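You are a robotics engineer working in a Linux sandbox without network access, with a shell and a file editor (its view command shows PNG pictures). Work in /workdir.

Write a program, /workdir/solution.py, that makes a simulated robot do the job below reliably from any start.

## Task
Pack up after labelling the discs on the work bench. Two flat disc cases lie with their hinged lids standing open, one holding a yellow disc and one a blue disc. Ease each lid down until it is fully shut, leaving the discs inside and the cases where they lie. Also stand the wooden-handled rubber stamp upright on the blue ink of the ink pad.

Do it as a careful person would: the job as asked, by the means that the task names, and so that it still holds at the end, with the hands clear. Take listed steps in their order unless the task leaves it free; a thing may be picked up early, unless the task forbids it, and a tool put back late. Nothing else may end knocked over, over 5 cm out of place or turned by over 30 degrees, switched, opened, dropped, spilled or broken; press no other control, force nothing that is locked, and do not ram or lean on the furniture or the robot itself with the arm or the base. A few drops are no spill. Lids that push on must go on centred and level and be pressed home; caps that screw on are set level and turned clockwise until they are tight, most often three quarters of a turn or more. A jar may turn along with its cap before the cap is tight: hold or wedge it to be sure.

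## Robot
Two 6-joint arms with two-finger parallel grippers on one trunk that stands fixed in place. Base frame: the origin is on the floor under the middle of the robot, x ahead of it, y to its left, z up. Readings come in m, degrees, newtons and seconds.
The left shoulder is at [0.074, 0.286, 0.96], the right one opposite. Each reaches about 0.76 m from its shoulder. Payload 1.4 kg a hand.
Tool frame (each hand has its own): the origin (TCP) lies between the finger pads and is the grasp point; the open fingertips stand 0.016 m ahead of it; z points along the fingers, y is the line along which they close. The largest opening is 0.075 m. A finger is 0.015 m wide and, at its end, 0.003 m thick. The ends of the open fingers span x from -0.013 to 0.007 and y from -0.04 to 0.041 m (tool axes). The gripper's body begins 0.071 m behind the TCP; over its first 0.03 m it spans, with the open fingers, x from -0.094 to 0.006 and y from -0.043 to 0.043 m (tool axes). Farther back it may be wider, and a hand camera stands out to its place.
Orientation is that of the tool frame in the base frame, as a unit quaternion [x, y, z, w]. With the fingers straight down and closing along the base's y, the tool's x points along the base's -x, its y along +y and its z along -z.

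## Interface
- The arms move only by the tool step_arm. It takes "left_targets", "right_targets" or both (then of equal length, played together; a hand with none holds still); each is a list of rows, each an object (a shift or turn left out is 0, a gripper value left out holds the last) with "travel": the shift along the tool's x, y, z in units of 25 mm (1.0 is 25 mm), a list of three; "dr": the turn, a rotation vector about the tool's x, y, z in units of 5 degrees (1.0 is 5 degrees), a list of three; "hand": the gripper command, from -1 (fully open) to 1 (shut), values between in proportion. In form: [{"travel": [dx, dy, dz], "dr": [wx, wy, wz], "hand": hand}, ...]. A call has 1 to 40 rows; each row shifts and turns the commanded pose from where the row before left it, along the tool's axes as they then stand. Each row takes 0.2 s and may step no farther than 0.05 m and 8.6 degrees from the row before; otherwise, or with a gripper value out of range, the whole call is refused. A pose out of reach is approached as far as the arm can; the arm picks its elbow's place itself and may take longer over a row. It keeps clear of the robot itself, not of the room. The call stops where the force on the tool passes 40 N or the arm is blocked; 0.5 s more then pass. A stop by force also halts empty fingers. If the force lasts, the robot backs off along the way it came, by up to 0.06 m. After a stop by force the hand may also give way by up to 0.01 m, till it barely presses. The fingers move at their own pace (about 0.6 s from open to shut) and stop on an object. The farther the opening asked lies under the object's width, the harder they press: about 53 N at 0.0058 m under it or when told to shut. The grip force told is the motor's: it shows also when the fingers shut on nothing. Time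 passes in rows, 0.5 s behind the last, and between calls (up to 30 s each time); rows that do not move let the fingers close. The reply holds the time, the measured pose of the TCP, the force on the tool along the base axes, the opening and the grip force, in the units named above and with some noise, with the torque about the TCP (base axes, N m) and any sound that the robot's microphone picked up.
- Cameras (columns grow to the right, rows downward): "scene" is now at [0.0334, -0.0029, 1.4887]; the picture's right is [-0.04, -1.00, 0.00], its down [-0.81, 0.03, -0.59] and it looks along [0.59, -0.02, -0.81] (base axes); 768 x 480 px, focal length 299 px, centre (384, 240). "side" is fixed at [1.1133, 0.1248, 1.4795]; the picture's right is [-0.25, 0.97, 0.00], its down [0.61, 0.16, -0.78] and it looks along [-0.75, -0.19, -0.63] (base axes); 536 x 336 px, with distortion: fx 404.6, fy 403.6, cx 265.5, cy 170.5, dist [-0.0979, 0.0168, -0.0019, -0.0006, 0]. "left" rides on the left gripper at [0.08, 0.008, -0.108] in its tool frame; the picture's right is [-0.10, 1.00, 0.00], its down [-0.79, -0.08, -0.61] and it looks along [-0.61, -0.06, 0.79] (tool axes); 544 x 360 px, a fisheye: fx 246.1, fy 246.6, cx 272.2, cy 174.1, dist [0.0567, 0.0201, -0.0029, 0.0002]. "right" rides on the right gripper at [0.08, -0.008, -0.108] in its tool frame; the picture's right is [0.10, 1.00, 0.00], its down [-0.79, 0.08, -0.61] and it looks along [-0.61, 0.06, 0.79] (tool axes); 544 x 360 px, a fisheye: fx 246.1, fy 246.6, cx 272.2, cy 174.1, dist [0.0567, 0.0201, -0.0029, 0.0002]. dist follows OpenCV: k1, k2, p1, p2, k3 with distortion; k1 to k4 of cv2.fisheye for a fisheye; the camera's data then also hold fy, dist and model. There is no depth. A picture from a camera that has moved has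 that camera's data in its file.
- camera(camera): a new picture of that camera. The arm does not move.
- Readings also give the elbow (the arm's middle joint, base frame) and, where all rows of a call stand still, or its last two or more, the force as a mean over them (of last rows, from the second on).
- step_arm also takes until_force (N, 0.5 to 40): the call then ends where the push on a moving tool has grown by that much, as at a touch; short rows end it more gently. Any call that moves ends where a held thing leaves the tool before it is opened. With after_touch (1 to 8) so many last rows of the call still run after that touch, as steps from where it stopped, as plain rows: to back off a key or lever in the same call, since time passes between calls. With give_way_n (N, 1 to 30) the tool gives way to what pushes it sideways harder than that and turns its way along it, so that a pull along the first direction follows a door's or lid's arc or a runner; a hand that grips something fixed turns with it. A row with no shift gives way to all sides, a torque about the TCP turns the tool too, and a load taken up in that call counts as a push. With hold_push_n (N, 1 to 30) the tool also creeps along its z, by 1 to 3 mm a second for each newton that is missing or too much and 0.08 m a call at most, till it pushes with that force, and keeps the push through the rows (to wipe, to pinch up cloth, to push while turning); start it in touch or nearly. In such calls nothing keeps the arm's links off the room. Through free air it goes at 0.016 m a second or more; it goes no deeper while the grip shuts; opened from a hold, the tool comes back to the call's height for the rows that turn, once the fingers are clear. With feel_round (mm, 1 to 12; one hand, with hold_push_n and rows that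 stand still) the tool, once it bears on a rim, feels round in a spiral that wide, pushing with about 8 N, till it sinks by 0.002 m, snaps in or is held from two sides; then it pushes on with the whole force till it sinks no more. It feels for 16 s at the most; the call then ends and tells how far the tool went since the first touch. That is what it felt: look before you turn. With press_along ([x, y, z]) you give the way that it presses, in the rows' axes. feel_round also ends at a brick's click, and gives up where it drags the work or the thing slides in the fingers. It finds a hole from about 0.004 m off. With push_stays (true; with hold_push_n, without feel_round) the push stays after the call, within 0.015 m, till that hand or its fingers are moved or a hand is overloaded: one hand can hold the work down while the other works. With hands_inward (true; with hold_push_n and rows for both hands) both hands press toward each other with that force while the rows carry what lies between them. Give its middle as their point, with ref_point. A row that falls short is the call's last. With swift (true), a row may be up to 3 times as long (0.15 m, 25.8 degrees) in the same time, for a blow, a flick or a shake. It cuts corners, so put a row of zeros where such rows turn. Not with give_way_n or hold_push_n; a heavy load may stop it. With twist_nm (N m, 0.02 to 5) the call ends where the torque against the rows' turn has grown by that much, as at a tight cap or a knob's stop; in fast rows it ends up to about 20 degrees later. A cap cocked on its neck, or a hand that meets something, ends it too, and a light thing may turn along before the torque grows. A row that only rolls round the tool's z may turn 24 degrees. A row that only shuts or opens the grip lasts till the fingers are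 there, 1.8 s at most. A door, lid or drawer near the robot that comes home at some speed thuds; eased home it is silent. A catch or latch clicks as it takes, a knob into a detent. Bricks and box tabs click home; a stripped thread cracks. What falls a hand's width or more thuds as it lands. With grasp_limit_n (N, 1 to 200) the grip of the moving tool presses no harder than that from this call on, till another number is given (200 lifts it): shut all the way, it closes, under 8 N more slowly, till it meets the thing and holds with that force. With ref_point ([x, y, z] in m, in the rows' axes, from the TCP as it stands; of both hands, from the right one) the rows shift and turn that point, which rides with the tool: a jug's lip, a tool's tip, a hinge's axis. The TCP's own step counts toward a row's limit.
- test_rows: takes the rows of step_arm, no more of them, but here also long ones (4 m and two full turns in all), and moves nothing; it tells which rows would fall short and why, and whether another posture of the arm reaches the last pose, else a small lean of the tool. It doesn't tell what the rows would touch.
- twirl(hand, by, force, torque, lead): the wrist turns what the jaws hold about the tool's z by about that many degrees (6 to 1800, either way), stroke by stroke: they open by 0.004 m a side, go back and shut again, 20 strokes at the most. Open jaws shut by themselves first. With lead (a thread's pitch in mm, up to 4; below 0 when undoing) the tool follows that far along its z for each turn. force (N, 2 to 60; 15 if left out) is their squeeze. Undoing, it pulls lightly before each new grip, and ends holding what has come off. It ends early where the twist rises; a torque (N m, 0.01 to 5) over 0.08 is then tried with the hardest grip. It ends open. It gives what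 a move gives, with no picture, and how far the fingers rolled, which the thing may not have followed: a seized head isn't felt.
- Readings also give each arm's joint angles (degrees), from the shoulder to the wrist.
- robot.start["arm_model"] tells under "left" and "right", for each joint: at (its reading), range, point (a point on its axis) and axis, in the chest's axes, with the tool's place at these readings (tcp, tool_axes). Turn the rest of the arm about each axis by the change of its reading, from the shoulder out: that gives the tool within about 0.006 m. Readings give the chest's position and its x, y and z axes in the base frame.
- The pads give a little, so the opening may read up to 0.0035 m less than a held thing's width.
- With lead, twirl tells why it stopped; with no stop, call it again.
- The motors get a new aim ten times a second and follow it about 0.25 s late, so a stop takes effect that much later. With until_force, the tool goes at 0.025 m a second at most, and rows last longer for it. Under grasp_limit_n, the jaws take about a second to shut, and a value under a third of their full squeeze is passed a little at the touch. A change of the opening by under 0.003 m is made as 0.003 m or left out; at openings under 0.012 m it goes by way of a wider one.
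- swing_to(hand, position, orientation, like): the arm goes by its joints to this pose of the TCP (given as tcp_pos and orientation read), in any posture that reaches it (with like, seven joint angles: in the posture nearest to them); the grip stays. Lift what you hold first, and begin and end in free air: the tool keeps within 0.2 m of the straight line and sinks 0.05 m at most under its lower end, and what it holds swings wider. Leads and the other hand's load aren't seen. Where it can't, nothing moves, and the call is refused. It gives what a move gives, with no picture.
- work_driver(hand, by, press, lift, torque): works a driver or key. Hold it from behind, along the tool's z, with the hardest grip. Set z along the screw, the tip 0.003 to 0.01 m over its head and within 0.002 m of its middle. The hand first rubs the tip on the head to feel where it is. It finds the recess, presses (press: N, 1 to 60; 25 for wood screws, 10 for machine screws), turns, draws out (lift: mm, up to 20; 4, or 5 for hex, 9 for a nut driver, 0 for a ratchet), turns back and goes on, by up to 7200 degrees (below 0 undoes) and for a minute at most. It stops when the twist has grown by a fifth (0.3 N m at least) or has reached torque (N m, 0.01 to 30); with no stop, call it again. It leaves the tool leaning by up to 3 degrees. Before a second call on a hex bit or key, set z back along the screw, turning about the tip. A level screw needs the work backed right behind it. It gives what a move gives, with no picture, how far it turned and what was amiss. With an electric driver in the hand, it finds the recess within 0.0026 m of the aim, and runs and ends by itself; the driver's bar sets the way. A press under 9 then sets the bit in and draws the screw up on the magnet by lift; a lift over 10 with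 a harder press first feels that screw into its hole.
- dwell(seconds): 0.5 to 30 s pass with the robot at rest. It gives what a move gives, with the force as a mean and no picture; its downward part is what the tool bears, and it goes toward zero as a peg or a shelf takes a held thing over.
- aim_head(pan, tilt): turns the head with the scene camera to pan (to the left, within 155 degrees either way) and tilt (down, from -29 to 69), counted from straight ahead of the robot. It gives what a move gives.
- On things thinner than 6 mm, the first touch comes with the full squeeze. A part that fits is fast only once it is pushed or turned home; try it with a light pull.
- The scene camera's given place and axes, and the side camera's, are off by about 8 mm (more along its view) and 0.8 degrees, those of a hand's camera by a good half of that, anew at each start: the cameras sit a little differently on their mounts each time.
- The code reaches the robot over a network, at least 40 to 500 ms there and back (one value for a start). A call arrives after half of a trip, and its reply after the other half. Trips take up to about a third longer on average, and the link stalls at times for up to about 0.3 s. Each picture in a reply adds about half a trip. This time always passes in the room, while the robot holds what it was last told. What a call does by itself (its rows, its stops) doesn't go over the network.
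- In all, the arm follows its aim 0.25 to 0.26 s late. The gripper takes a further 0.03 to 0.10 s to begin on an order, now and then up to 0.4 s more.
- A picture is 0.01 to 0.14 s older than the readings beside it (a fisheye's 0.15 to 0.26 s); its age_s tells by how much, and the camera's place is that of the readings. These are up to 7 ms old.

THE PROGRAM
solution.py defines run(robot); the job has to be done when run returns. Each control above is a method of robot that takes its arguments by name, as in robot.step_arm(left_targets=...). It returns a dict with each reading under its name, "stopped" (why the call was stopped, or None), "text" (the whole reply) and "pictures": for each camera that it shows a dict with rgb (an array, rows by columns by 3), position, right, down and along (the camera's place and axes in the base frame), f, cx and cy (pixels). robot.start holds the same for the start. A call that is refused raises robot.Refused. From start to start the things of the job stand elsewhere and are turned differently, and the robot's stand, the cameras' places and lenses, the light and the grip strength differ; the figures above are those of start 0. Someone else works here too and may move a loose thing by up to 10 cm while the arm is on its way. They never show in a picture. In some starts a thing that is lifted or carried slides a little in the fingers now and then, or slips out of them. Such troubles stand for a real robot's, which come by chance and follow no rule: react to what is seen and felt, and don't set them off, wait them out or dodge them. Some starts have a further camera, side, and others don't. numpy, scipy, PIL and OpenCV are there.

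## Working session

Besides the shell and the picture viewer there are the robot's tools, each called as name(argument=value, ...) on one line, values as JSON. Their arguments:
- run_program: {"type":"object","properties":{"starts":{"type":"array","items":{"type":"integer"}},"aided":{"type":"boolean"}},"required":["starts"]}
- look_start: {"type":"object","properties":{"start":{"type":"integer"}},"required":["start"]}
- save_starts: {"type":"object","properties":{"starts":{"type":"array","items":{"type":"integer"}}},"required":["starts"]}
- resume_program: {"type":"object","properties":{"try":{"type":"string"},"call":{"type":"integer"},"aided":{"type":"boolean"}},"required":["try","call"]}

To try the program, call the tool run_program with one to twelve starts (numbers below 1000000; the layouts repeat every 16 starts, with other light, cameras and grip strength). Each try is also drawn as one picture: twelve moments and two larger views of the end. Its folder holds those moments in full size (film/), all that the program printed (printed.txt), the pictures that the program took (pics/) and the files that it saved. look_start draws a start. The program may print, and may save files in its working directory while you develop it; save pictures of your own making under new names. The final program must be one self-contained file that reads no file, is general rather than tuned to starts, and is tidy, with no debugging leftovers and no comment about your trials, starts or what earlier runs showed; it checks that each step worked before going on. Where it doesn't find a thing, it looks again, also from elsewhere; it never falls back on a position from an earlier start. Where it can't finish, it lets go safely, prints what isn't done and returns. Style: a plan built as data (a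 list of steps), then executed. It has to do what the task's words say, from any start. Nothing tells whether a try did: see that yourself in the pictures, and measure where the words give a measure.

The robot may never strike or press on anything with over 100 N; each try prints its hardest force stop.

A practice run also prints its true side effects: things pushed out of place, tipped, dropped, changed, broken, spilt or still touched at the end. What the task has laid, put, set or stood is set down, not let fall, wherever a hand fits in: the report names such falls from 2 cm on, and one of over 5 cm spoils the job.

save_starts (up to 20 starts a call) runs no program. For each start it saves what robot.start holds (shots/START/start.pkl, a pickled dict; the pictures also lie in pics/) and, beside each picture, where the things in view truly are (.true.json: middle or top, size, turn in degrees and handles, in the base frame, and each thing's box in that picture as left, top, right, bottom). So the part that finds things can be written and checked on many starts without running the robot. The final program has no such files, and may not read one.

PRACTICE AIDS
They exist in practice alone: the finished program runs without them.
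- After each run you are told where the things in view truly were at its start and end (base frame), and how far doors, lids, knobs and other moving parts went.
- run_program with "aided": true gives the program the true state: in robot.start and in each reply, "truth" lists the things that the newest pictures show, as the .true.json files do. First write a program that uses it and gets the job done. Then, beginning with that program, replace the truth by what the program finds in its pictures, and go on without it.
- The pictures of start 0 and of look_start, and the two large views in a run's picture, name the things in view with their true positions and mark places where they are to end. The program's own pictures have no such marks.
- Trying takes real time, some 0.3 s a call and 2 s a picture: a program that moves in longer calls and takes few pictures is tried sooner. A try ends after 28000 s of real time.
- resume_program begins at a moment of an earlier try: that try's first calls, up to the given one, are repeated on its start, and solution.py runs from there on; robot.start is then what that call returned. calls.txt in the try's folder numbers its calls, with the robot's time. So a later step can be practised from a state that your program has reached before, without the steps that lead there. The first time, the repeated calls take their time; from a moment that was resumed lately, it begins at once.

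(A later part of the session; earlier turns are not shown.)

```bash
cd /workdir && cat src/b_vision.py
```

```text
# ---------------------------------------------------------------- pictures

BINS = 24      # directions that edges are sorted into
UNSEEN = 0.25  # evidence for an edge that is hidden or outside the picture


def ramp(value, low, high):
    return np.clip((value - low) / (high - low), 0.0, 1.0)


def woodiness(rgb):
    """From 0 to 1: how much each colour is the beige of wood, neither grey nor full yellow."""
    red, green, blue = np.moveaxis(np.log(rgb + 8), -1, 0)
    return (ramp(red - blue, 0.1, 0.25) * ramp(red - green, 0.02, 0.08)
            * ramp(green - blue, 0.05, 0.12) * ramp(blue - green, -0.9, -0.7))


class Picture:
    """A picture with its lens, and maps of the evidence for edges of each kind and direction."""

    def __init__(self, data):
        self.rgb = np.asarray(data["rgb"], np.float32)
        self.height, self.width = self.rgb.shape[:2]
        self.eye = np.array(data["position"], float)
        self.axes = np.array([data["right"], data["down"], data["along"]], float)
        self.focal = np.array([data["f"], data.get("fy", data["f"])], float)
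        self.centre = np.array([data["cx"], data["cy"]], float)
        self.fisheye = data.get("model") == "fisheye"
        dist = np.r_[data.get("dist", []), np.zeros(5)]
        self.dist = dist[:4] if self.fisheye else dist[[0, 1, 4]]
        self.maps = {}

    def shift_camera(self, change):
        self.eye, self.axes = carry(change, self.eye[None])[0], self.axes @ change[:3, :3].T

    def radius(self, angle):
        """Distance from the picture's centre, in focal lengths, of a ray this far off axis."""
        r = angle if self.fisheye else np.tan(np.minimum(angle, 1.2))
        return r * (1 + sum(k * r ** (2 * i + 2) for i, k in enumerate(self.dist)))

    def project(self, points):
        local = (points - self.eye) @ self.axes.T
        off = np.maximum(np.hypot(local[..., 0], local[..., 1]), 1e-9)
        scale = self.radius(np.arctan2(off, local[..., 2])) / off
        return self.centre + self.focal * local[..., :2] * scale[..., None]

    def ray(self, pixel):
        flat = (np.asarray(pixel, float) - self.centre) / self.focal
        off = max(np.linalg.norm(flat), 1e-9)
        angles = np.linspace(0, 1.5 if self.fisheye else 1.1, 600)
        angle = np.interp(off, np.maximum.accumulate(self.radius(angles)), angles)
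        return np.r_[flat / off * math.sin(angle), math.cos(angle)] @ self.axes

    def shows(self, points, border=0):
        pixels = self.project(points)
        return ((pixels >= border) & (pixels <= (self.width - 1 - border, self.height - 1 - border))).all(-1)

    def colours(self, points):
        u, v = np.clip(np.rint(self.project(points)), 0, (self.width - 1, self.height - 1)).astype(int).T
        return self.rgb[v, u]

    def evidence(self, cue):
        """For each outward direction, how much each pixel looks like an edge of this kind."""
        if cue not in self.maps:
            smooth = cv2.GaussianBlur(self.rgb, (0, 0), 0.8)
            red, green, blue = np.moveaxis(smooth, -1, 0)
            inside = None
            if cue == "ink":
                layers = 5 * np.sqrt(np.maximum(blue - np.maximum(red, green), 0) + 25)[..., None]
                inside = ramp((blue - np.maximum(red, green)) / (blue + 25), 0.05, 0.15)
            elif cue in ("bright", "dark"):
                layers = (3 if cue == "bright" else -3) * np.sqrt(smooth.max(-1, keepdims=True) + 10)
            else:
                layers = 20 * np.log(smooth + 20)
            if cue == "wood":
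                inside = woodiness(smooth)
            self.maps[cue] = edge_maps(layers, inside, signed=cue in ("ink", "bright", "dark"))
        return self.maps[cue]

    def blank(self, cue, points):
        """Take the evidence for this kind of edge as unknown on and around the points' hull."""
        mask = np.zeros((self.height, self.width), np.uint8)
        cv2.fillConvexPoly(mask, cv2.convexHull(np.rint(self.project(points)).astype(np.int32)), 1)
        self.evidence(cue)[:, cv2.dilate(mask, np.ones((9, 9), np.uint8)) > 0] = UNSEEN


def edge_maps(layers, inside, signed):
    """Edge strength by direction, levelled to the local contrast and gated by the inner colour."""
    height, width = layers.shape[:2]
    dx, dy = (cv2.Sobel(layers, cv2.CV_32F, *order, scale=1 / 8).reshape(layers.shape) for order in ((1, 0), (0, 1)))
    xx, xy, yy = (dx * dx).mean(-1), (dx * dy).mean(-1), (dy * dy).mean(-1)
    contrast = np.sqrt(cv2.GaussianBlur(xx + yy, (0, 0), 1.6) + 0.5) * 1.35
    maps = np.empty((BINS, height, width), np.float32)
    for k in range(BINS):
        c, s = math.cos(2 * math.pi * k / BINS), math.sin(2 * math.pi * k / BINS)
        across = np.sqrt(np.maximum(c * c * xx + 2 * c * s * xy + s * s * yy, 0))
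        along = np.sqrt(np.maximum(s * s * xx - 2 * c * s * xy + c * c * yy, 0))
        if signed:
            across = -(c * dx + s * dy)[..., 0]
        maps[k] = np.clip((across - 0.8 * along) / contrast, 0, None)
        if inside is not None:
            maps[k] *= cv2.warpAffine(inside, np.float32([[1, 0, 2 * c], [0, 1, 2 * s]]), (width, height))
    return maps


# ---------------------------------------------------------------- outlines of the things

# Samples along edges in a thing's own frame: each with its outward normal across the line of
# sight and the length that it stands for.
Outline = namedtuple("Outline", "points normals lengths")
Model = namedtuple("Model", "outline cue middle")


def joined(*outlines):
    return Outline(*(np.concatenate(part) for part in zip(*outlines)))


def kept(outline, keep):
    return Outline(*(part[keep] for part in outline))


def lines(starts, ends, middle, eye, spacing):
    """Outline of straight edges whose outer side faces away from the middle."""
    counts = np.ceil(np.linalg.norm(ends - starts, axis=1) / spacing).astype(int)
    edge = np.repeat(np.arange(len(counts)), counts)
    pieces = ((ends - starts) / counts[:, None])[edge]
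    points = starts[edge] + (np.arange(len(edge)) - (np.cumsum(counts) - counts)[edge] + 0.5)[:, None] * pieces
    sight = points - eye
    normals = np.cross(pieces, sight / np.linalg.norm(sight, axis=1, keepdims=True))
    lengths = np.linalg.norm(normals, axis=1) + 1e-9
    outward = np.sign(np.sum(normals * (points - middle), 1))
    return Outline(points, normals * (outward / lengths)[:, None], lengths)


def loop(corners, eye, spacing):
    corners = np.asarray(corners, float)
    return lines(corners, np.roll(corners, -1, 0), corners.mean(0), eye, spacing)


def rectangle(x, y, z):
    return np.array([(x[0], y[0], z), (x[1], y[0], z), (x[1], y[1], z), (x[0], y[1], z)], float)


def prism(plan, low, high, eye, spacing):
    """Silhouette and level creases of an upright prism on a convex, anticlockwise plan."""
    under, over = (np.c_[plan, np.full(len(plan), z)] for z in (low, high))
    run = np.roll(plan, -1, 0) - plan
    facing = run[:, 1] * (eye[0] - plan[:, 0]) - run[:, 0] * (eye[1] - plan[:, 1]) > 0
    grazing = 0.06 * np.linalg.norm(eye)
    lower, upper = facing | (eye[2] < low - grazing), facing | (eye[2] > high + grazing)
    posts = facing != np.roll(facing, 1)
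    return lines(np.r_[under[lower], over[upper], under[posts]],
                 np.r_[np.roll(under, -1, 0)[lower], np.roll(over, -1, 0)[upper], over[posts]],
                 (under + over).mean(0) / 2, eye, spacing)


def behind_box(points, eye, low, high):
    sight = eye - points
    sight[sight == 0] = 1e-9
    near, far = (np.asarray(low) - points) / sight, (np.asarray(high) - points) / sight
    return np.maximum(np.minimum(near, far).max(1), 0) < np.minimum(np.maximum(near, far).min(1), 1)


HANDLE_Z = np.array([0.015, 0.0205, 0.026, 0.0315, 0.036, 0.040, 0.044, 0.048, 0.052, 0.056, KNOB_Z])
HANDLE_R = np.array([0.0086, 0.0082, 0.0078, 0.0073, 0.0073, 0.0081, 0.0092, 0.0106, 0.0124, 0.0141, 0.0156])
BLOCK_PLAN = np.array([(0.031, 0.013), (0.029, 0.015), (-0.029, 0.015), (-0.031, 0.013),
                       (-0.031, -0.013), (-0.029, -0.015), (0.029, -0.015), (0.031, -0.013)])


def stamp_outline(eye):
    """The block as a prism, the handle as the envelope of balls along its axis."""
    spacing = max(0.002, np.linalg.norm(eye) / 250)
    centres = np.outer(HANDLE_Z, (0, 0, 1))
    sight = centres[-1] - eye
    first = np.cross(sight, (0, 1e-6, 1))
    second = np.cross(first, sight)
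    first, second = first / np.linalg.norm(first), second / np.linalg.norm(second)
    spokes = circle(int(2 * np.pi * HANDLE_R[-1] / spacing))[:, :2] @ (first, second)
    knob = Outline(centres[-1] + HANDLE_R[-1] * spokes, spokes, np.full(len(spokes), spacing))
    slope = np.clip(np.gradient(HANDLE_R, HANDLE_Z) / max(second[2], 1e-3), -0.9, 0.9)[:, None]
    flanks = [centres + HANDLE_R[:, None] * (side * np.sqrt(1 - slope ** 2) * first - slope * second)
              for side in (-1, 1)]
    parts = [lines(flank[:-1], flank[1:], centres[5], eye, spacing) for flank in flanks]
    outline = joined(knob, *parts, prism(BLOCK_PLAN, *BLOCK_Z, eye, spacing))
    rays = outline.points - eye
    rays /= np.linalg.norm(rays, axis=1, keepdims=True)
    misses = np.linalg.norm(np.cross(rays[:, None], centres - eye), axis=-1)
    covered = (misses < HANDLE_R - 0.0007).any(1) & ((outline.points[:, 2] > BLOCK_Z[1]) | (eye[2] > BLOCK_Z[1]))
    core = np.c_[np.outer((-1, 1), BLOCK_PLAN.max(0) - 0.002), np.add(BLOCK_Z, (0.001, -0.001))]
    return kept(outline, ~covered & ~behind_box(outline.points, eye, *core))


def ink_outline(eye):
    x, y = INK_HALF
    return loop(rectangle((-x, x), (-y, y), 0), eye, max(0.003, np.linalg.norm(eye) / 200))


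def disc_outline(eye):
    return loop(circle(60) * DISC_RADIUS + (0, 0, DISC_Z), eye, 1.0)


def open_case_outline(eye):
    """Tray and disc, as far as the standing lid leaves them in sight, and the lid."""
    (x0, y0, _), (x1, y1, _) = CASE_BOX
    spacing = max(0.004, np.linalg.norm(eye) / 150)
    lid = shift(0, HINGE_Y, HINGE_Z) @ turn("x", LID_OPEN)
    flat = joined(prism(rectangle((x0, x1), (y0, y1), 0)[:, :2], 0.0, 0.008, eye, spacing), disc_outline(eye))
    from_lid = np.linalg.inv(lid)
    hidden = behind_box(carry(from_lid, flat.points), carry(from_lid, eye[None])[0],
                        (x0, 0.004, -0.001), (x1, LID_LENGTH, 0.001))
    return joined(kept(flat, ~hidden), loop(carry(lid, rectangle((-0.06, 0.06), (0.005, 0.125), 0)), eye, spacing))


# The silhouette of a finger in the tool frame, y counted outward from its pad.
FINGER = np.array([(-0.0374, 0.0, -0.03), (-0.0071, 0.0, 0.014), (0.0062, 0.0005, 0.016),
                   (0.007, 0.0024, 0.014), (0.007, 0.0071, -0.012), (0.007, 0.0146, -0.03)])


def fingers_outline(eye, gap):
    fingers = [(FINGER + (0, gap / 2, 0)) * (1, side, 1) for side in (-1, 1)]
    return joined(*(lines(finger[:-1], finger[1:], finger.mean(0), eye, 0.002) for finger in fingers))


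STAMP = Model(stamp_outline, "wood", STAMP_MIDDLE)
CLOSE_STAMP = Model(stamp_outline, "plain", (0.0, 0.0, KNOB_Z))  # shade and glare falsify its colour
INK = Model(ink_outline, "ink", (0.0, 0.0, 0.0))
DISC = Model(disc_outline, "bright", (0.0, 0.0, DISC_Z))
OPEN_CASE = Model(open_case_outline, "plain", (0.0, -0.04, 0.03))


# ---------------------------------------------------------------- fitting outlines to pictures

Match = namedtuple("Match", "score pose")


def ranked(matches):
    return sorted(matches, key=lambda match: -match.score)


def trace(picture, model, pose):
    """The outline at a pose: base-frame points, pixels, pixel normals, direction bins, weights."""
    outline = model.outline(carry(np.linalg.inv(pose), picture.eye[None])[0])
    points = carry(pose, outline.points)
    pixels = picture.project(points)
    normals = picture.project(points + 1e-4 * outline.normals @ pose[:3, :3].T) - pixels
    normals /= np.linalg.norm(normals, axis=1, keepdims=True) + 1e-12
    bins = np.rint(np.arctan2(normals[:, 1], normals[:, 0]) * BINS / (2 * np.pi)).astype(int) % BINS
    return points, pixels, normals, bins, outline.lengths / outline.lengths.sum()


def slide(picture, model, seeds, reach, on_bench, slop=1, count=4):
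    """The best matches among the seed poses, each slid over the picture by up to reach metres."""
    kernel, pad = np.ones((2 * slop + 1,) * 2, np.uint8), 160
    maps = np.array([np.pad(cv2.blur(cv2.dilate(layer, kernel), (3, 3)), pad, constant_values=UNSEEN)
                     for layer in picture.evidence(model.cue)])
    matches = []
    for seed in seeds:
        middle = place(seed @ shift(*model.middle))
        distance = np.linalg.norm(middle - picture.eye)
        span = int(min(pad // 2, reach * picture.focal[0] / distance + 1))
        if not picture.shows(middle, -span):
            continue
        _, pixels, _, bins, weights = trace(picture, model, seed)
        scores = np.zeros((2 * span + 1, 2 * span + 1), np.float32)
        corners = np.rint(pixels).astype(int) + pad - span
        usable = ((corners >= 0) & (corners + 2 * span < maps.shape[:0:-1])).all(1)
        for (u, v), k, weight in zip(corners[usable], bins[usable], weights[usable].astype(np.float32)):
            scores += weight * maps[k, v:v + 2 * span + 1, u:u + 2 * span + 1]
        v, u = np.unravel_index(scores.argmax(), scores.shape)
        ray = picture.ray(picture.project(middle) + (u - span, v - span))
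        if on_bench:
            distance = (middle[2] - picture.eye[2]) / min(ray[2], -0.05)
        matches.append(Match(float(scores[v, u]), shift(*(picture.eye + distance * ray - middle)) @ seed))
    return ranked(matches)[:count]


def refine(picture, model, pose, prior, freedom, levels=(1.5, 0.6, 0.25)):
    """Polish a match by random search on the edge evidence across its outline.

    freedom holds how far the pose may be from the prior one: three shifts and three turns.
    """
    rng = np.random.default_rng(0)
    maps = picture.evidence(model.cue)
    freedom = np.r_[freedom[:3], np.radians(freedom[3:])] + 1e-7
    offsets = np.arange(-12, 12.01, 0.25)
    for softness in levels:
        middle = place(pose @ shift(*model.middle))
        points, pixels, normals, bins, weights = trace(picture, model, pose)
        u, v = np.moveaxis(pixels[:, None] + offsets[:, None] * normals[:, None], -1, 0)
        rows = np.clip(v, 0, picture.height - 1) + bins[:, None] * picture.height
        profiles = cv2.remap(maps.reshape(-1, picture.width), u.astype(np.float32), rows.astype(np.float32),
                             cv2.INTER_LINEAR)
        profiles[(u < 0) | (u > picture.width - 1) | (v < 0) | (v > picture.height - 1)] = UNSEEN
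        profiles = cv2.GaussianBlur(profiles, (33, 1), softness * 4)
        motions = [np.broadcast_to(axis, points.shape) for axis in np.eye(3)]
        motions += [np.cross(axis, points - middle) for axis in np.eye(3)]
        rates = np.array([np.sum((picture.project(points + 1e-4 * motion) - pixels) * normals, 1) * 1e4
                          for motion in motions])
        astray = np.r_[middle - place(prior @ shift(*model.middle)),
                       Rotation.from_matrix(pose[:3, :3] @ prior[:3, :3].T).as_rotvec()]
        best = np.zeros(6)
        spread = np.linalg.inv((rates * weights) @ rates.T / (1.2 * softness) ** 2 + np.diag(freedom ** -2.0))
        for _ in range(7):
            trials = best + rng.standard_normal((400, 6)) @ np.linalg.cholesky(spread).T
            trials[0] = best
            columns = np.clip(np.rint((trials @ rates + 12) * 4).astype(int), 0, len(offsets) - 1)
            scores = profiles[np.arange(len(points)), columns] @ weights
            order = np.argsort(0.004 * (((trials + astray) / freedom) ** 2).sum(1) - scores)
            best, score = trials[order[0]], float(scores[order[0]])
            spread = 0.3 * spread + 0.7 * np.cov(trials[order[:40]].T)
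        pose = shift(*best[:3]) @ spun(middle, np.degrees(best[3:])) @ pose
    return Match(score, pose)


def search_level(picture, model, seeds, reach, count):
    """Matches near the seed poses for a thing that keeps their height and lean."""
    return ranked(refine(picture, model, match.pose, match.pose, (0.05, 0.05, 0.0, 0.0, 0.0, 30.0))
                  for match in slide(picture, model, seeds, reach, True, count=count))


def search_bench(picture, model, attitudes, cell, count):
    """Matches anywhere in the work area for a thing resting in one of these attitudes."""
    (x0, x1), (y0, y1) = WORK_AREA
    seeds = [shift(x, y, BENCH_Z) @ attitude for x in np.arange(x0 + cell / 2, x1, cell)
             for y in np.arange(y0 + cell / 2, y1, cell) for attitude in attitudes]
    return search_level(picture, model, seeds, 0.55 * cell, count)


def search_near(picture, model, expected, reach, turns=(0,), axis=(0, 0, 1), tilt=4.0):
    """The best match, free in all six ways, around where a hand camera should see the thing.

    The thing is also tried turned by each of the turns about the axis. The best match is the one
    that explains most edges with least turning.
    """
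    def merit(match):
        length = model.outline(carry(np.linalg.inv(match.pose), picture.eye[None])[0]).lengths.sum()
        return length * (match.score - UNSEEN - 0.002 * np.linalg.norm(twist_to(expected, match.pose)))

    middle = place(expected @ shift(*model.middle))
    sight = (middle - picture.eye) / np.linalg.norm(middle - picture.eye)
    seeds = [shift(*depth * sight) @ spun(middle, np.multiply(axis, angle)) @ expected
             for depth in np.linspace(-reach, reach, 1 + 2 * round(reach / 0.012)) for angle in turns]
    poses = [expected] + [match.pose for match in slide(picture, model, seeds, reach, False, slop=2, count=6)]
    freedom = np.r_[(reach,) * 3, (tilt, tilt, 6.0) + np.abs(axis) * max(turns)]
    return max((refine(picture, model, pose, expected, freedom, (2.5, 1.4, 0.6, 0.25)) for pose in poses), key=merit)


def search_fingers(picture, tool, gap):
    """Where a hand's camera sees its own fingers."""
    model = Model(partial(fingers_outline, gap=gap), "dark", (0.0, 0.0, 0.0))
    sight = (place(tool) - picture.eye) / np.linalg.norm(place(tool) - picture.eye)
    seeds = [shift(*depth * sight) @ tool for depth in np.linspace(-0.018, 0.018, 13)]
    return ranked(refine(picture, model, match.pose, tool, (0.008, 0.008, 0.008, 0.5, 0.5, 0.5))
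                  for match in slide(picture, model, seeds, 0.012, False, count=3))[0]


# ---------------------------------------------------------------- finding the things from afar

def stamp_distance(points):
    """Signed distance from the stamp to points in its frame."""
    beyond = np.abs(points - (0, 0, BLOCK_Z[1] / 2)) - (*BLOCK_HALF, BLOCK_Z[1] / 2)
    block = np.linalg.norm(np.maximum(beyond, 0), axis=-1) + np.minimum(beyond.max(-1), 0)
    radius = np.linalg.norm(points[..., :2], axis=-1, keepdims=True)
    return np.minimum(block, (np.hypot(radius, points[..., 2:] - HANDLE_Z) - HANDLE_R).min(-1))


def shading_likeness(picture, pose):
    """Correlation of the picture with the shades that light from above gives the stamp."""
    size, inverse = 31, np.linalg.inv(pose)
    sight = place(pose @ shift(*STAMP_MIDDLE)) - picture.eye
    frame = np.linalg.svd(sight[None])[2][1:]
    rays = sight + np.stack(np.meshgrid(*[np.linspace(-0.05, 0.05, size)] * 2), -1).reshape(-1, 2) @ frame
    rays /= np.linalg.norm(rays, axis=1, keepdims=True)
    floor = (lowest(pose) - picture.eye[2]) / np.minimum(rays[:, 2:], -0.05)
    depth = np.full_like(floor, np.linalg.norm(sight) - 0.06)
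    for _ in range(16):
        depth = np.minimum(depth + stamp_distance(carry(inverse, picture.eye + depth * rays))[:, None], floor)
    points = picture.eye + depth * rays
    sky = 0.7 * (circle(6) + (0, 0, 1))
    light = sum(np.clip(stamp_distance(carry(inverse, points[:, None] + step * sky)) / step, -0.3, 0.7).mean(1)
                for step in (0.01, 0.03))
    distance, colours = stamp_distance(carry(inverse, points)), picture.colours(points)
    on_stamp, shades = distance < 0.001, np.log(colours.sum(1) + 20)
    shades = np.clip(shades - np.median(shades[on_stamp]), -0.5, 0.5)
    bare = cv2.erode(np.where(on_stamp, 1.0, woodiness(colours)).reshape(size, size), np.ones((5, 5))).ravel()
    spread = np.cov(light, shades, aweights=np.where(on_stamp, 1.0, bare * (distance < 0.04)) + 1e-6)
    return spread[0, 1] / math.sqrt(spread[0, 0] * spread[1, 1] + 1e-12), woodiness(colours[on_stamp]).mean()


def as_stamp(picture, match):
    """The match scored anew: wood on wood shows faint edges, so its shading counts as well,
    and so does having edges on all sides."""
    _, pixels, _, bins, weights = trace(picture, STAMP, match.pose)
    u, v = np.clip(np.rint(pixels), 0, (picture.width - 1, picture.height - 1)).astype(int).T
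    edges, sectors = picture.evidence(STAMP.cue)[bins, v, u], bins * 6 // BINS
    by_sector = np.bincount(sectors, edges * weights, 6) / (np.bincount(sectors, weights, 6) + 1e-9)
    likeness, wooden = shading_likeness(picture, match.pose)
    return Match((match.score + likeness + np.sort(by_sector)[:3].mean()) * wooden, match.pose)


def stamp_matches(picture):
    """Candidates for the stamp, standing or, if none is convincing, also lying."""
    standing = turn("z", np.arange(0.0, 180.0, 12.0))
    matches = [as_stamp(picture, match) for match in search_bench(picture, STAMP, standing, 0.1, 30)]
    if max((match.score for match in matches), default=0.0) < 1.2:
        for lying in LYING:
            attitudes = resting(turn("z", np.arange(0.0, 360.0, 12.0)) @ lying, (0, 0, 0))
            matches += [as_stamp(picture, match) for match in search_bench(picture, STAMP, attitudes, 0.1, 30)]
    return ranked(matches)


def find_stamp(picture, things=()):
    """The stamp on the bench or, nearer along the line of sight, on one of the flat things."""
    stamp = next((match.pose for match in stamp_matches(picture) if match.score > 1.0), None)
    for pose, box in things if stamp is not None else ():
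        middle, top = place(stamp @ shift(*STAMP_MIDDLE)), pose[2, 3] + box[1][2]
        sight = picture.eye - middle
        spot = np.r_[middle[:2] + sight[:2] * (top - BENCH_Z) / sight[2], top]
        if top < BENCH_Z + 0.02 and distance_to(spot, [(pose, box)]) < 0.001:
            return resting(stamp, spot)
    return stamp


def find_ink(picture):
    attitudes = shift(z=INK_Z) @ turn("z", np.arange(0.0, 180.0, 8.0))
    for match in search_bench(picture, INK, attitudes, 0.12, 8):
        red, green, blue = np.median(picture.colours(carry(match.pose, circle(24) * (0.045, 0.025, 0))), 0)
        if match.score > 0.42 and blue > 1.4 * max(red, green):
            return max(match.pose @ turn("z", (0.0, 180.0)), key=lambda ink: woodiness(
                picture.colours(carry(ink, circle(24) * (0.04, 0.022, 0) + (0, 0.075, -INK_Z)))).mean())
    return None


def find_open_case(picture, colour):
    """The case whose disc of that colour lies open to view."""
    for disc in search_bench(picture, DISC, [np.eye(4)], 0.08, 12):
        red, _, blue = np.median(picture.colours(carry(disc.pose, circle(24) * 0.045)), 0)
        if disc.score > 0.55 and colour == ("yellow" if red > blue else "blue"):
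            seeds = disc.pose @ turn("z", np.arange(0.0, 360.0, 6.0))
            return search_level(picture, OPEN_CASE, seeds, 0.003, 5)[0].pose
    return None


def find_stamp_on_ink(picture, ink):
    """The pose of a stamp that stands on or by the ink, in the ink's frame."""
    seeds = ink @ turn("z", np.arange(0.0, 180.0, 10.0))
    matches = ranked(as_stamp(picture, match) for match in search_level(picture, STAMP, seeds, 0.04, 8))
    return next((np.linalg.inv(ink) @ match.pose for match in matches if match.score > 0.8), None)
```

```bash
cd /workdir && cat src/c_arm.py src/d_plan.py
```

```text
# ---------------------------------------------------------------- the arms

UPPER_ARM, FOREARM, FOREARM_BEND, WRIST_LINK = 0.264, 0.2522, 13.76, 0.074
SHOULDER_OUT, SHOULDER_Z, TOOL_FROM_WRIST = 0.02, 0.96, (0.044, 0.0, 0.166)
# The elbow is kept well bent: a nearly straight arm holds its height badly.
JOINT_RANGE = np.array([(-140, 140), (-88, 118), (36, 175), (-88, 88), (-88, 88), (-118, 118)], float)
TRUNK = (np.eye(4), ((-0.2, -0.45, 0.0), (0.165, 0.45, 0.852)))
FULL_OPENING, FINGERTIP, TRAVEL_Z = 0.075, 0.016, 1.0


def hand_spheres(opening):
    """Spheres (x, y, z, radius) in the tool frame that cover fingers, body and camera."""
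    half = opening / 2
    spheres = [(0.087, 0, -0.118, 0.020), (0.055, 0, -0.125, 0.012), (0.02, 0, -0.125, 0.012),
               (-0.044, 0, -0.13, 0.036), (-0.044, 0, -0.18, 0.04), (-0.044, 0, -0.24, 0.05)]
    for side in (-1, 1):
        spheres += [(0.004, side * (half + 0.001), 0.013, 0.003),
                    (-0.005, side * (half + 0.001), 0.013, 0.003),
                    (0.002, side * (half + 0.002), -0.002, 0.005),
                    (-0.014, side * (half + 0.002), -0.002, 0.005),
                    (-0.003, side * (half + 0.005), -0.028, 0.010),
                    (-0.029, side * (half + 0.005), -0.028, 0.008),
                    (-0.008, side * (half + 0.010), -0.055, 0.014),
                    (-0.045, side * (half + 0.008), -0.055, 0.014)]
        spheres += [(x, side * 0.034, -0.087, 0.018) for x in (-0.008, -0.044, -0.08)]
    return np.array(spheres, float)


def clearance(tools, opening, obstacles):
    """Least distance from the hand, at each tool pose, to the bench, the trunk and the obstacles."""
    spheres = hand_spheres(opening)
    centres = carry(tools, spheres[:, :3])
    room = np.minimum(centres[..., 2] - BENCH_Z, distance_to(centres, [TRUNK, *obstacles]))
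    return (room - spheres[:, 3]).min(-1)


class Link:
    """The robot's controls, with its newest readings and the sounds that it has heard."""

    def __init__(self, robot):
        self.robot, self.readings, self.sounds = robot, dict(robot.start), []
        self.cameras = set(robot.start.get("pictures", ()))

    def call(self, control, **arguments):
        try:
            reply = getattr(self.robot, control)(**arguments)
        except self.robot.Refused as refusal:
            raise Setback(f"{control} was refused: {refusal}") from refusal
        self.readings.update(reply)
        if reply.get("heard"):
            self.sounds.append(str(reply["heard"]))
        return reply

    def heard(self, sound):
        return any(sound in heard for heard in self.sounds)

    def picture(self, camera):
        return Picture(self.call("camera", camera=camera)["pictures"][camera])


class Arm:
    """One arm: its kinematics, the pose that it was last told (aim) and its moves."""

    def __init__(self, link, side):
        self.link, self.side = link, side
        sign = 1 if side == "left" else -1
        self.mount = np.array([0.06, 0.3 * sign, SHOULDER_Z])
        self.rest = shift(0.24, 0.45 * sign, 1.02) @ pointing(25 * sign, 12)
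        self.lookout = shift(0.36, 0.1 * sign, 1.06) @ pointing(-15 * sign, 5)
        self.aim = self.pose
        self.fingers = Match(0.6, np.eye(4))  # where the hand's camera sees them, in the tool frame
        self.droop = np.zeros(3)              # how the hand is truly turned from its reading

    @property
    def pose(self):
        pose = shift(*self.link.readings[f"{self.side}_tcp_pos"])
        pose[:3, :3] = Rotation.from_quat(self.link.readings[f"{self.side}_orientation"]).as_matrix()
        return pose

    @property
    def gap(self):
        return self.link.readings[f"{self.side}_finger_gap"]

    @property
    def holding(self):
        return 0.008 < self.gap < 0.07 and self.link.readings[f"{self.side}_finger_force"] > 5

    def picture(self):
        """A picture from the hand, with the camera placed by how it sees the hand's own fingers."""
        picture, tool = self.link.picture(self.side), self.pose
        if self.gap > 0.07:
            seen = search_fingers(picture, tool, self.gap)
            if seen.score > self.fingers.score:
                self.fingers = Match(seen.score, np.linalg.inv(tool) @ seen.pose)
        picture.shift_camera(spun(place(tool), self.droop) @ tool @ np.linalg.inv(tool @ self.fingers.pose))
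        return picture

    def joints(self, tools):
        """Joint angles for tool poses; the elbow is straight where a pose lies out of reach."""
        wrist = place(tools @ shift(*-np.array(TOOL_FROM_WRIST))) - self.mount
        yaw = np.degrees(np.arctan2(wrist[..., 1], wrist[..., 0]))
        m = turn("z", -yaw) @ tools @ turn("y", -90)
        pitch = np.arctan2(-m[..., 2, 0], m[..., 0, 0])
        sway = np.arcsin(np.clip(m[..., 1, 0], -1, 1))
        roll = np.arctan2(-m[..., 1, 2], m[..., 1, 1])
        out = np.hypot(wrist[..., 0], wrist[..., 1]) - SHOULDER_OUT - WRIST_LINK * np.cos(pitch)
        up = wrist[..., 2] + WRIST_LINK * np.sin(pitch)
        fold = np.arccos(np.clip((out ** 2 + up ** 2 - UPPER_ARM ** 2 - FOREARM ** 2)
                                 / (2 * UPPER_ARM * FOREARM), -1, 1))
        shoulder = np.degrees(np.arctan2(out, up) - np.arctan2(FOREARM * np.sin(fold),
                                                               UPPER_ARM + FOREARM * np.cos(fold)))
        elbow = np.degrees(fold) + FOREARM_BEND
        return np.stack([yaw, shoulder, elbow, wrap(np.degrees(pitch) + 90 - shoulder - elbow),
                         np.degrees(sway), np.degrees(roll)], -1)

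    def tools(self, joints):
        """Tool poses for joint angles."""
        yaw, shoulder, elbow, pitch, sway, roll = np.moveaxis(joints, -1, 0)
        return (shift(*self.mount) @ turn("z", yaw) @ shift(x=SHOULDER_OUT) @ turn("y", shoulder)
                @ shift(z=UPPER_ARM) @ turn("y", elbow - FOREARM_BEND) @ shift(z=FOREARM)
                @ turn("y", pitch + FOREARM_BEND - 90) @ shift(x=WRIST_LINK) @ turn("z", sway)
                @ turn("x", roll) @ turn("y", 90) @ shift(*TOOL_FROM_WRIST))

    def slack(self, tools):
        """How far the tightest joint stays from its limit at each tool pose."""
        joints = self.joints(tools)
        spare = np.minimum(joints - JOINT_RANGE[:, 0], JOINT_RANGE[:, 1] - joints)
        return (spare * (1, 1, 1, 1, 0.7, 1)).min(-1)

    def follow(self, poses, step=0.03, swing=6.0, opening=None, **options):
        """Lead the aim through the poses; tells why the arm was stopped, or None."""
        path = [self.aim]
        for pose in poses:
            path.extend(between(path[-1], pose, step, swing))
        for first in range(0, len(path) - 1, 40):
            part, rows = path[first:first + 41], []
            for before, after in zip(part, part[1:]):
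                change = np.linalg.inv(before) @ after
                twist = Rotation.from_matrix(change[:3, :3]).as_rotvec(degrees=True)
                rows.append({"travel": (place(change) / 0.025).tolist(), "dr": (twist / 5).tolist()})
                if opening is not None:
                    rows[-1]["hand"] = 1 - 2 * opening / FULL_OPENING
            stopped = self.link.call("step_arm", **{f"{self.side}_targets": rows}, **options)["stopped"]
            self.aim = part[-1]
            if not stopped and np.linalg.norm(place(self.pose) - place(self.aim)) > 0.04:
                stopped = "it fell short"
            if stopped:
                self.aim = self.pose
                return stopped
        return None

    def move(self, poses, **options):
        stopped = self.follow(poses, **options)
        if stopped:
            raise Setback(f"the {self.side} arm was stopped: {stopped}")

    def reach(self, poses, tolerance=0.002, step=0.012, **options):
        """Lead the measured pose through the poses, aiming past them by what the soft joints lag."""
        for _ in range(4):
            lag = shift(*np.clip(place(self.aim) - place(self.pose), -0.018, 0.018))
            self.move(lag @ np.array([*poses, poses[-1]]), step=step, swing=4.0, **options)
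            poses = poses[-1:]
            if np.linalg.norm(place(poses[-1]) - place(self.pose)) < tolerance:
                break

    def grip(self, opening, rows=4, **options):
        self.move([self.aim] * rows, opening=opening, **options)

    def touch_down(self, least, most, firmness=2):
        """Sink in short steps until the hand rests on something; tells whether it does.

        Before it has sunk by the least depth, a halt may be the joints' friction.
        """
        top, halts = self.pose[2, 3], 0
        while top - self.pose[2, 3] < most:
            before = self.pose[2, 3]
            self.move([shift(z=-0.003) @ self.aim] * 2)
            halts = halts + 1 if before - self.pose[2, 3] < 0.001 else 0
            if halts >= (firmness if top - self.pose[2, 3] > least else 7):
                return True
        return False

    def overhead(self, pose):
        """Joint angles at travelling height over the pose, drawn in as far as the reach needs."""
        yaw = math.radians(self.joints(pose)[0])
        outward = np.array(sorted(np.arange(-0.25, 0.08, 0.01), key=abs))
        raised = shift(outward * math.cos(yaw), outward * math.sin(yaw), max(0.0, TRAVEL_Z - pose[2, 3])) @ pose
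        slack = self.slack(raised)
        return np.clip(self.joints(raised[np.argmax(slack > min(12.0, slack.max() - 0.1))]), *JOINT_RANGE.T)

    def travel(self, target, opening=None):
        """Rise, swing over by the joints and come down to the target."""
        self.droop = np.zeros(3)
        first, last = self.overhead(self.aim), self.overhead(target)
        arc = self.tools(np.linspace(first, last, 2 + int(np.abs(last - first).max() / 5)))
        arc[1:-1, 2, 3] = np.maximum(arc[1:-1, 2, 3], TRAVEL_Z)
        self.move([*arc, target], step=0.04, swing=8.0, opening=opening)

    def park(self):
        if np.linalg.norm(place(self.aim) - place(self.rest)) > 0.02:
            self.travel(self.rest)


# ---------------------------------------------------------------- choosing the moves

PUSH_RADIUS, PUSH_END = 0.095, 13.0
CARRY_HEIGHT, STAND_OFF, NARROW_OPENING = 0.036, 0.075, 0.046

Push = namedtuple("Push", "arm attitude")
Transfer = namedtuple("Transfer", "arm grasp target cost")


def combinations(*values):
    return (grid.ravel() for grid in np.meshgrid(*values))


def push_path(case, attitude):
    """Tool poses that take the shut fingertips from behind the lid along its arc."""
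    angles = np.radians(np.linspace(90, PUSH_END, 12))
    y = HINGE_Y + np.r_[-0.07, PUSH_RADIUS * np.cos(angles)]
    z = HINGE_Z + np.r_[PUSH_RADIUS, PUSH_RADIUS * np.sin(angles)]
    tips = place(case @ shift(0, y, z))
    return shift(*tips.T) @ attitude[..., None, :, :] @ shift(z=-FINGERTIP)


def plan_push(arms, case, obstacles):
    """The arm and tool attitude that follow the lid's arc with most room to spare."""
    azimuth, tilt = combinations(np.arange(-180, 180, 5), np.arange(15, 61, 5))
    attitudes = pointing(azimuth, tilt)
    paths = push_path(case, attitudes)
    lean_in = attitudes[:, :3, 2] @ case[:3, 1]
    room = clearance(paths, 0.0, obstacles).min(-1)
    options = []
    for arm in arms:
        slack = arm.slack(np.concatenate([shift(z=0.06) @ paths[:, :1], paths], 1)).min(-1)
        cost = (np.maximum(0, 16 - slack) / 8 + np.maximum(0, 0.025 - room) / 0.008
                + np.abs(lean_in - 0.25) * 3 + tilt / 60)
        cost[(slack < 3) | (room < 0.008) | (lean_in < -0.1)] = np.inf
        options.append((cost.min(), Push(arm, attitudes[cost.argmin()])))
    cost, push = min(options, key=lambda option: option[0])
    if not np.isfinite(cost):
        raise Setback("no hand can follow the lid's arc")
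    return push


def backed_off(tool, distance):
    """The tool drawn back along its fingers, and raised a little."""
    return shift(z=0.3 * distance) @ tool @ shift(z=-distance)


def carried(stamp):
    """The stamp at carrying height: over the flat things, yet with no long way to fall."""
    return shift(z=BENCH_Z + CARRY_HEIGHT - lowest(stamp)) @ stamp


def carry_path(start, end, step, swing):
    """Poses of the stamp at carrying height, its knob going straight from start to end."""
    knob = shift(z=KNOB_Z)
    way = between(start @ knob, end @ knob, step, swing) @ np.linalg.inv(knob)
    return carried(np.concatenate([[start], way]))


def stamp_grasps(stamp):
    """Tool poses in the stamp's frame that pinch it with level jaws, with a cost for each.

    Deep pinches of the knob from the side are best. Where the stamp lies on the bench, shallow
    ones serve, or a pinch of a corner of the block.
    """
    around, tilt, depth = combinations(np.arange(0, 360, 5), np.arange(-120, 121, 3), (0.003, -0.006))
    knob = shift(z=KNOB_Z) @ pointing(around, tilt) @ shift(0.003, 0.0, depth)
    knob_cost = ((np.abs(tilt) - 45) / 30) ** 2 + 1.5 * (tilt < 0) + 4.0 * (depth < 0)
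    around, roll, x, y = combinations(np.arange(0, 360, 5), (-90, 90), (-0.021, 0.021), (-0.01, 0.01))
    block = shift(x, y, BLOCK_Z[1] / 2) @ turn("z", around) @ turn("x", roll) @ shift(z=-0.005)
    grasps, cost = np.r_[knob, block], np.r_[knob_cost, np.full(len(block), 7.0)]
    level = np.abs(grasps[:, :3, 1] @ stamp[2, :3]) < 0.32
    return grasps[level], cost[level]


def strain(arm, tools, opening, obstacles):
    """Cost of each series of tool poses: joints near their limits, the hand near other things."""
    cost = np.full(len(tools), np.inf)
    slack = arm.slack(tools).min(-1)
    within = slack > 3
    room = clearance(tools[within], opening, obstacles).min(-1)
    cost[within] = np.where(room < 0.003, np.inf, (np.maximum(0, 25 - slack[within]) / 12) ** 2
                            + (np.maximum(0, 0.025 - room) / 0.01) ** 2)
    return cost


def handling_strain(arm, stamp, grasps, opening, obstacles):
    """Cost of taking or leaving the stamp at this pose with each grasp."""
    tools = stamp @ grasps
    return strain(arm, np.stack([tools, backed_off(tools, STAND_OFF), shift(z=0.01) @ carried(stamp) @ grasps], 1),
                  opening, obstacles)


def delivery_strain(arm, stamp, target, grasps, obstacles):
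    """Cost of carrying the stamp to the target and leaving it there, with each grasp."""
    cost = handling_strain(arm, target, grasps, FULL_OPENING, obstacles)
    able = np.isfinite(cost)
    if able.any():
        way = carry_path(stamp, target, 0.06, 20.0) @ grasps[able, None]
        cost[able] += 0.25 * strain(arm, way, KNOB_WIDTH, obstacles)
    return cost


def plan_transfer(arms, stamp, targets, obstacles):
    """The easiest way, if any, to take the stamp to one of the (pose, cost) targets."""
    grasps, preference = stamp_grasps(stamp)
    options = []
    for arm in arms:
        taking = preference + handling_strain(arm, stamp, grasps, NARROW_OPENING, obstacles)
        able = np.isfinite(taking)
        for target, extra in targets if able.any() else ():
            cost = taking[able] + extra + delivery_strain(arm, stamp, target, grasps[able], obstacles)
            if np.isfinite(cost.min()):
                options.append(Transfer(arm, grasps[able][cost.argmin()], target, float(cost.min())))
    return min(options, key=lambda option: option.cost, default=None)


def ink_targets(ink):
    """Poses that put the whole sole on the ink, with a cost for being askew."""
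    return [(ink @ turn("z", flip + skew), (skew / 6) ** 2) for flip in (0, 180) for skew in (0, -6, 6, -12, 12)]


def bench_poses(stamp, attitude, obstacles, count):
    """The stamp in this attitude, turned all ways, on so many bare spots before the robot."""
    spots = np.array([(x, y, BENCH_Z) for x in np.arange(0.36, 0.57, 0.05) for y in np.arange(-0.15, 0.16, 0.05)])
    cost = np.linalg.norm(spots - place(stamp), axis=1) + 20 * np.maximum(0, 0.07 - distance_to(spots, obstacles))
    return [resting(turn("z", angle) @ attitude, spot) for spot in spots[np.argsort(cost)[:count]]
            for angle in range(0, 360, 30)]


def plan_stamp_move(takers, arms, stamp, ink, obstacles):
    """A transfer by one of the takers onto the ink. Where that is too hard, the stamp is first
    stood on the bench, or even laid there anew, such that any of the arms can go on from there."""
    lying = max((side @ turn("z", flip) for side in LYING for flip in (0, 180)),
                key=lambda attitude: attitude[2, :3] @ stamp[2, :3])
    targets = ink_targets(ink)
    best = plan_transfer(takers, stamp, targets, obstacles)
    for attitude, bearable in ((STANDING, 12), (lying, 35)):
        if best is None or best.cost > bearable:
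            onward = [(pose, plan_transfer(arms, pose, targets, obstacles))
                      for pose in bench_poses(stamp, attitude, obstacles, 3)]
            targets = [(pose, transfer.cost + 5) for pose, transfer in onward if transfer]
            options = filter(None, (best, plan_transfer(takers, stamp, targets, obstacles)))
            best = min(options, key=lambda option: option.cost, default=None)
    if best is None:
        raise Setback("no hand can take the stamp to the ink")
    return best
```

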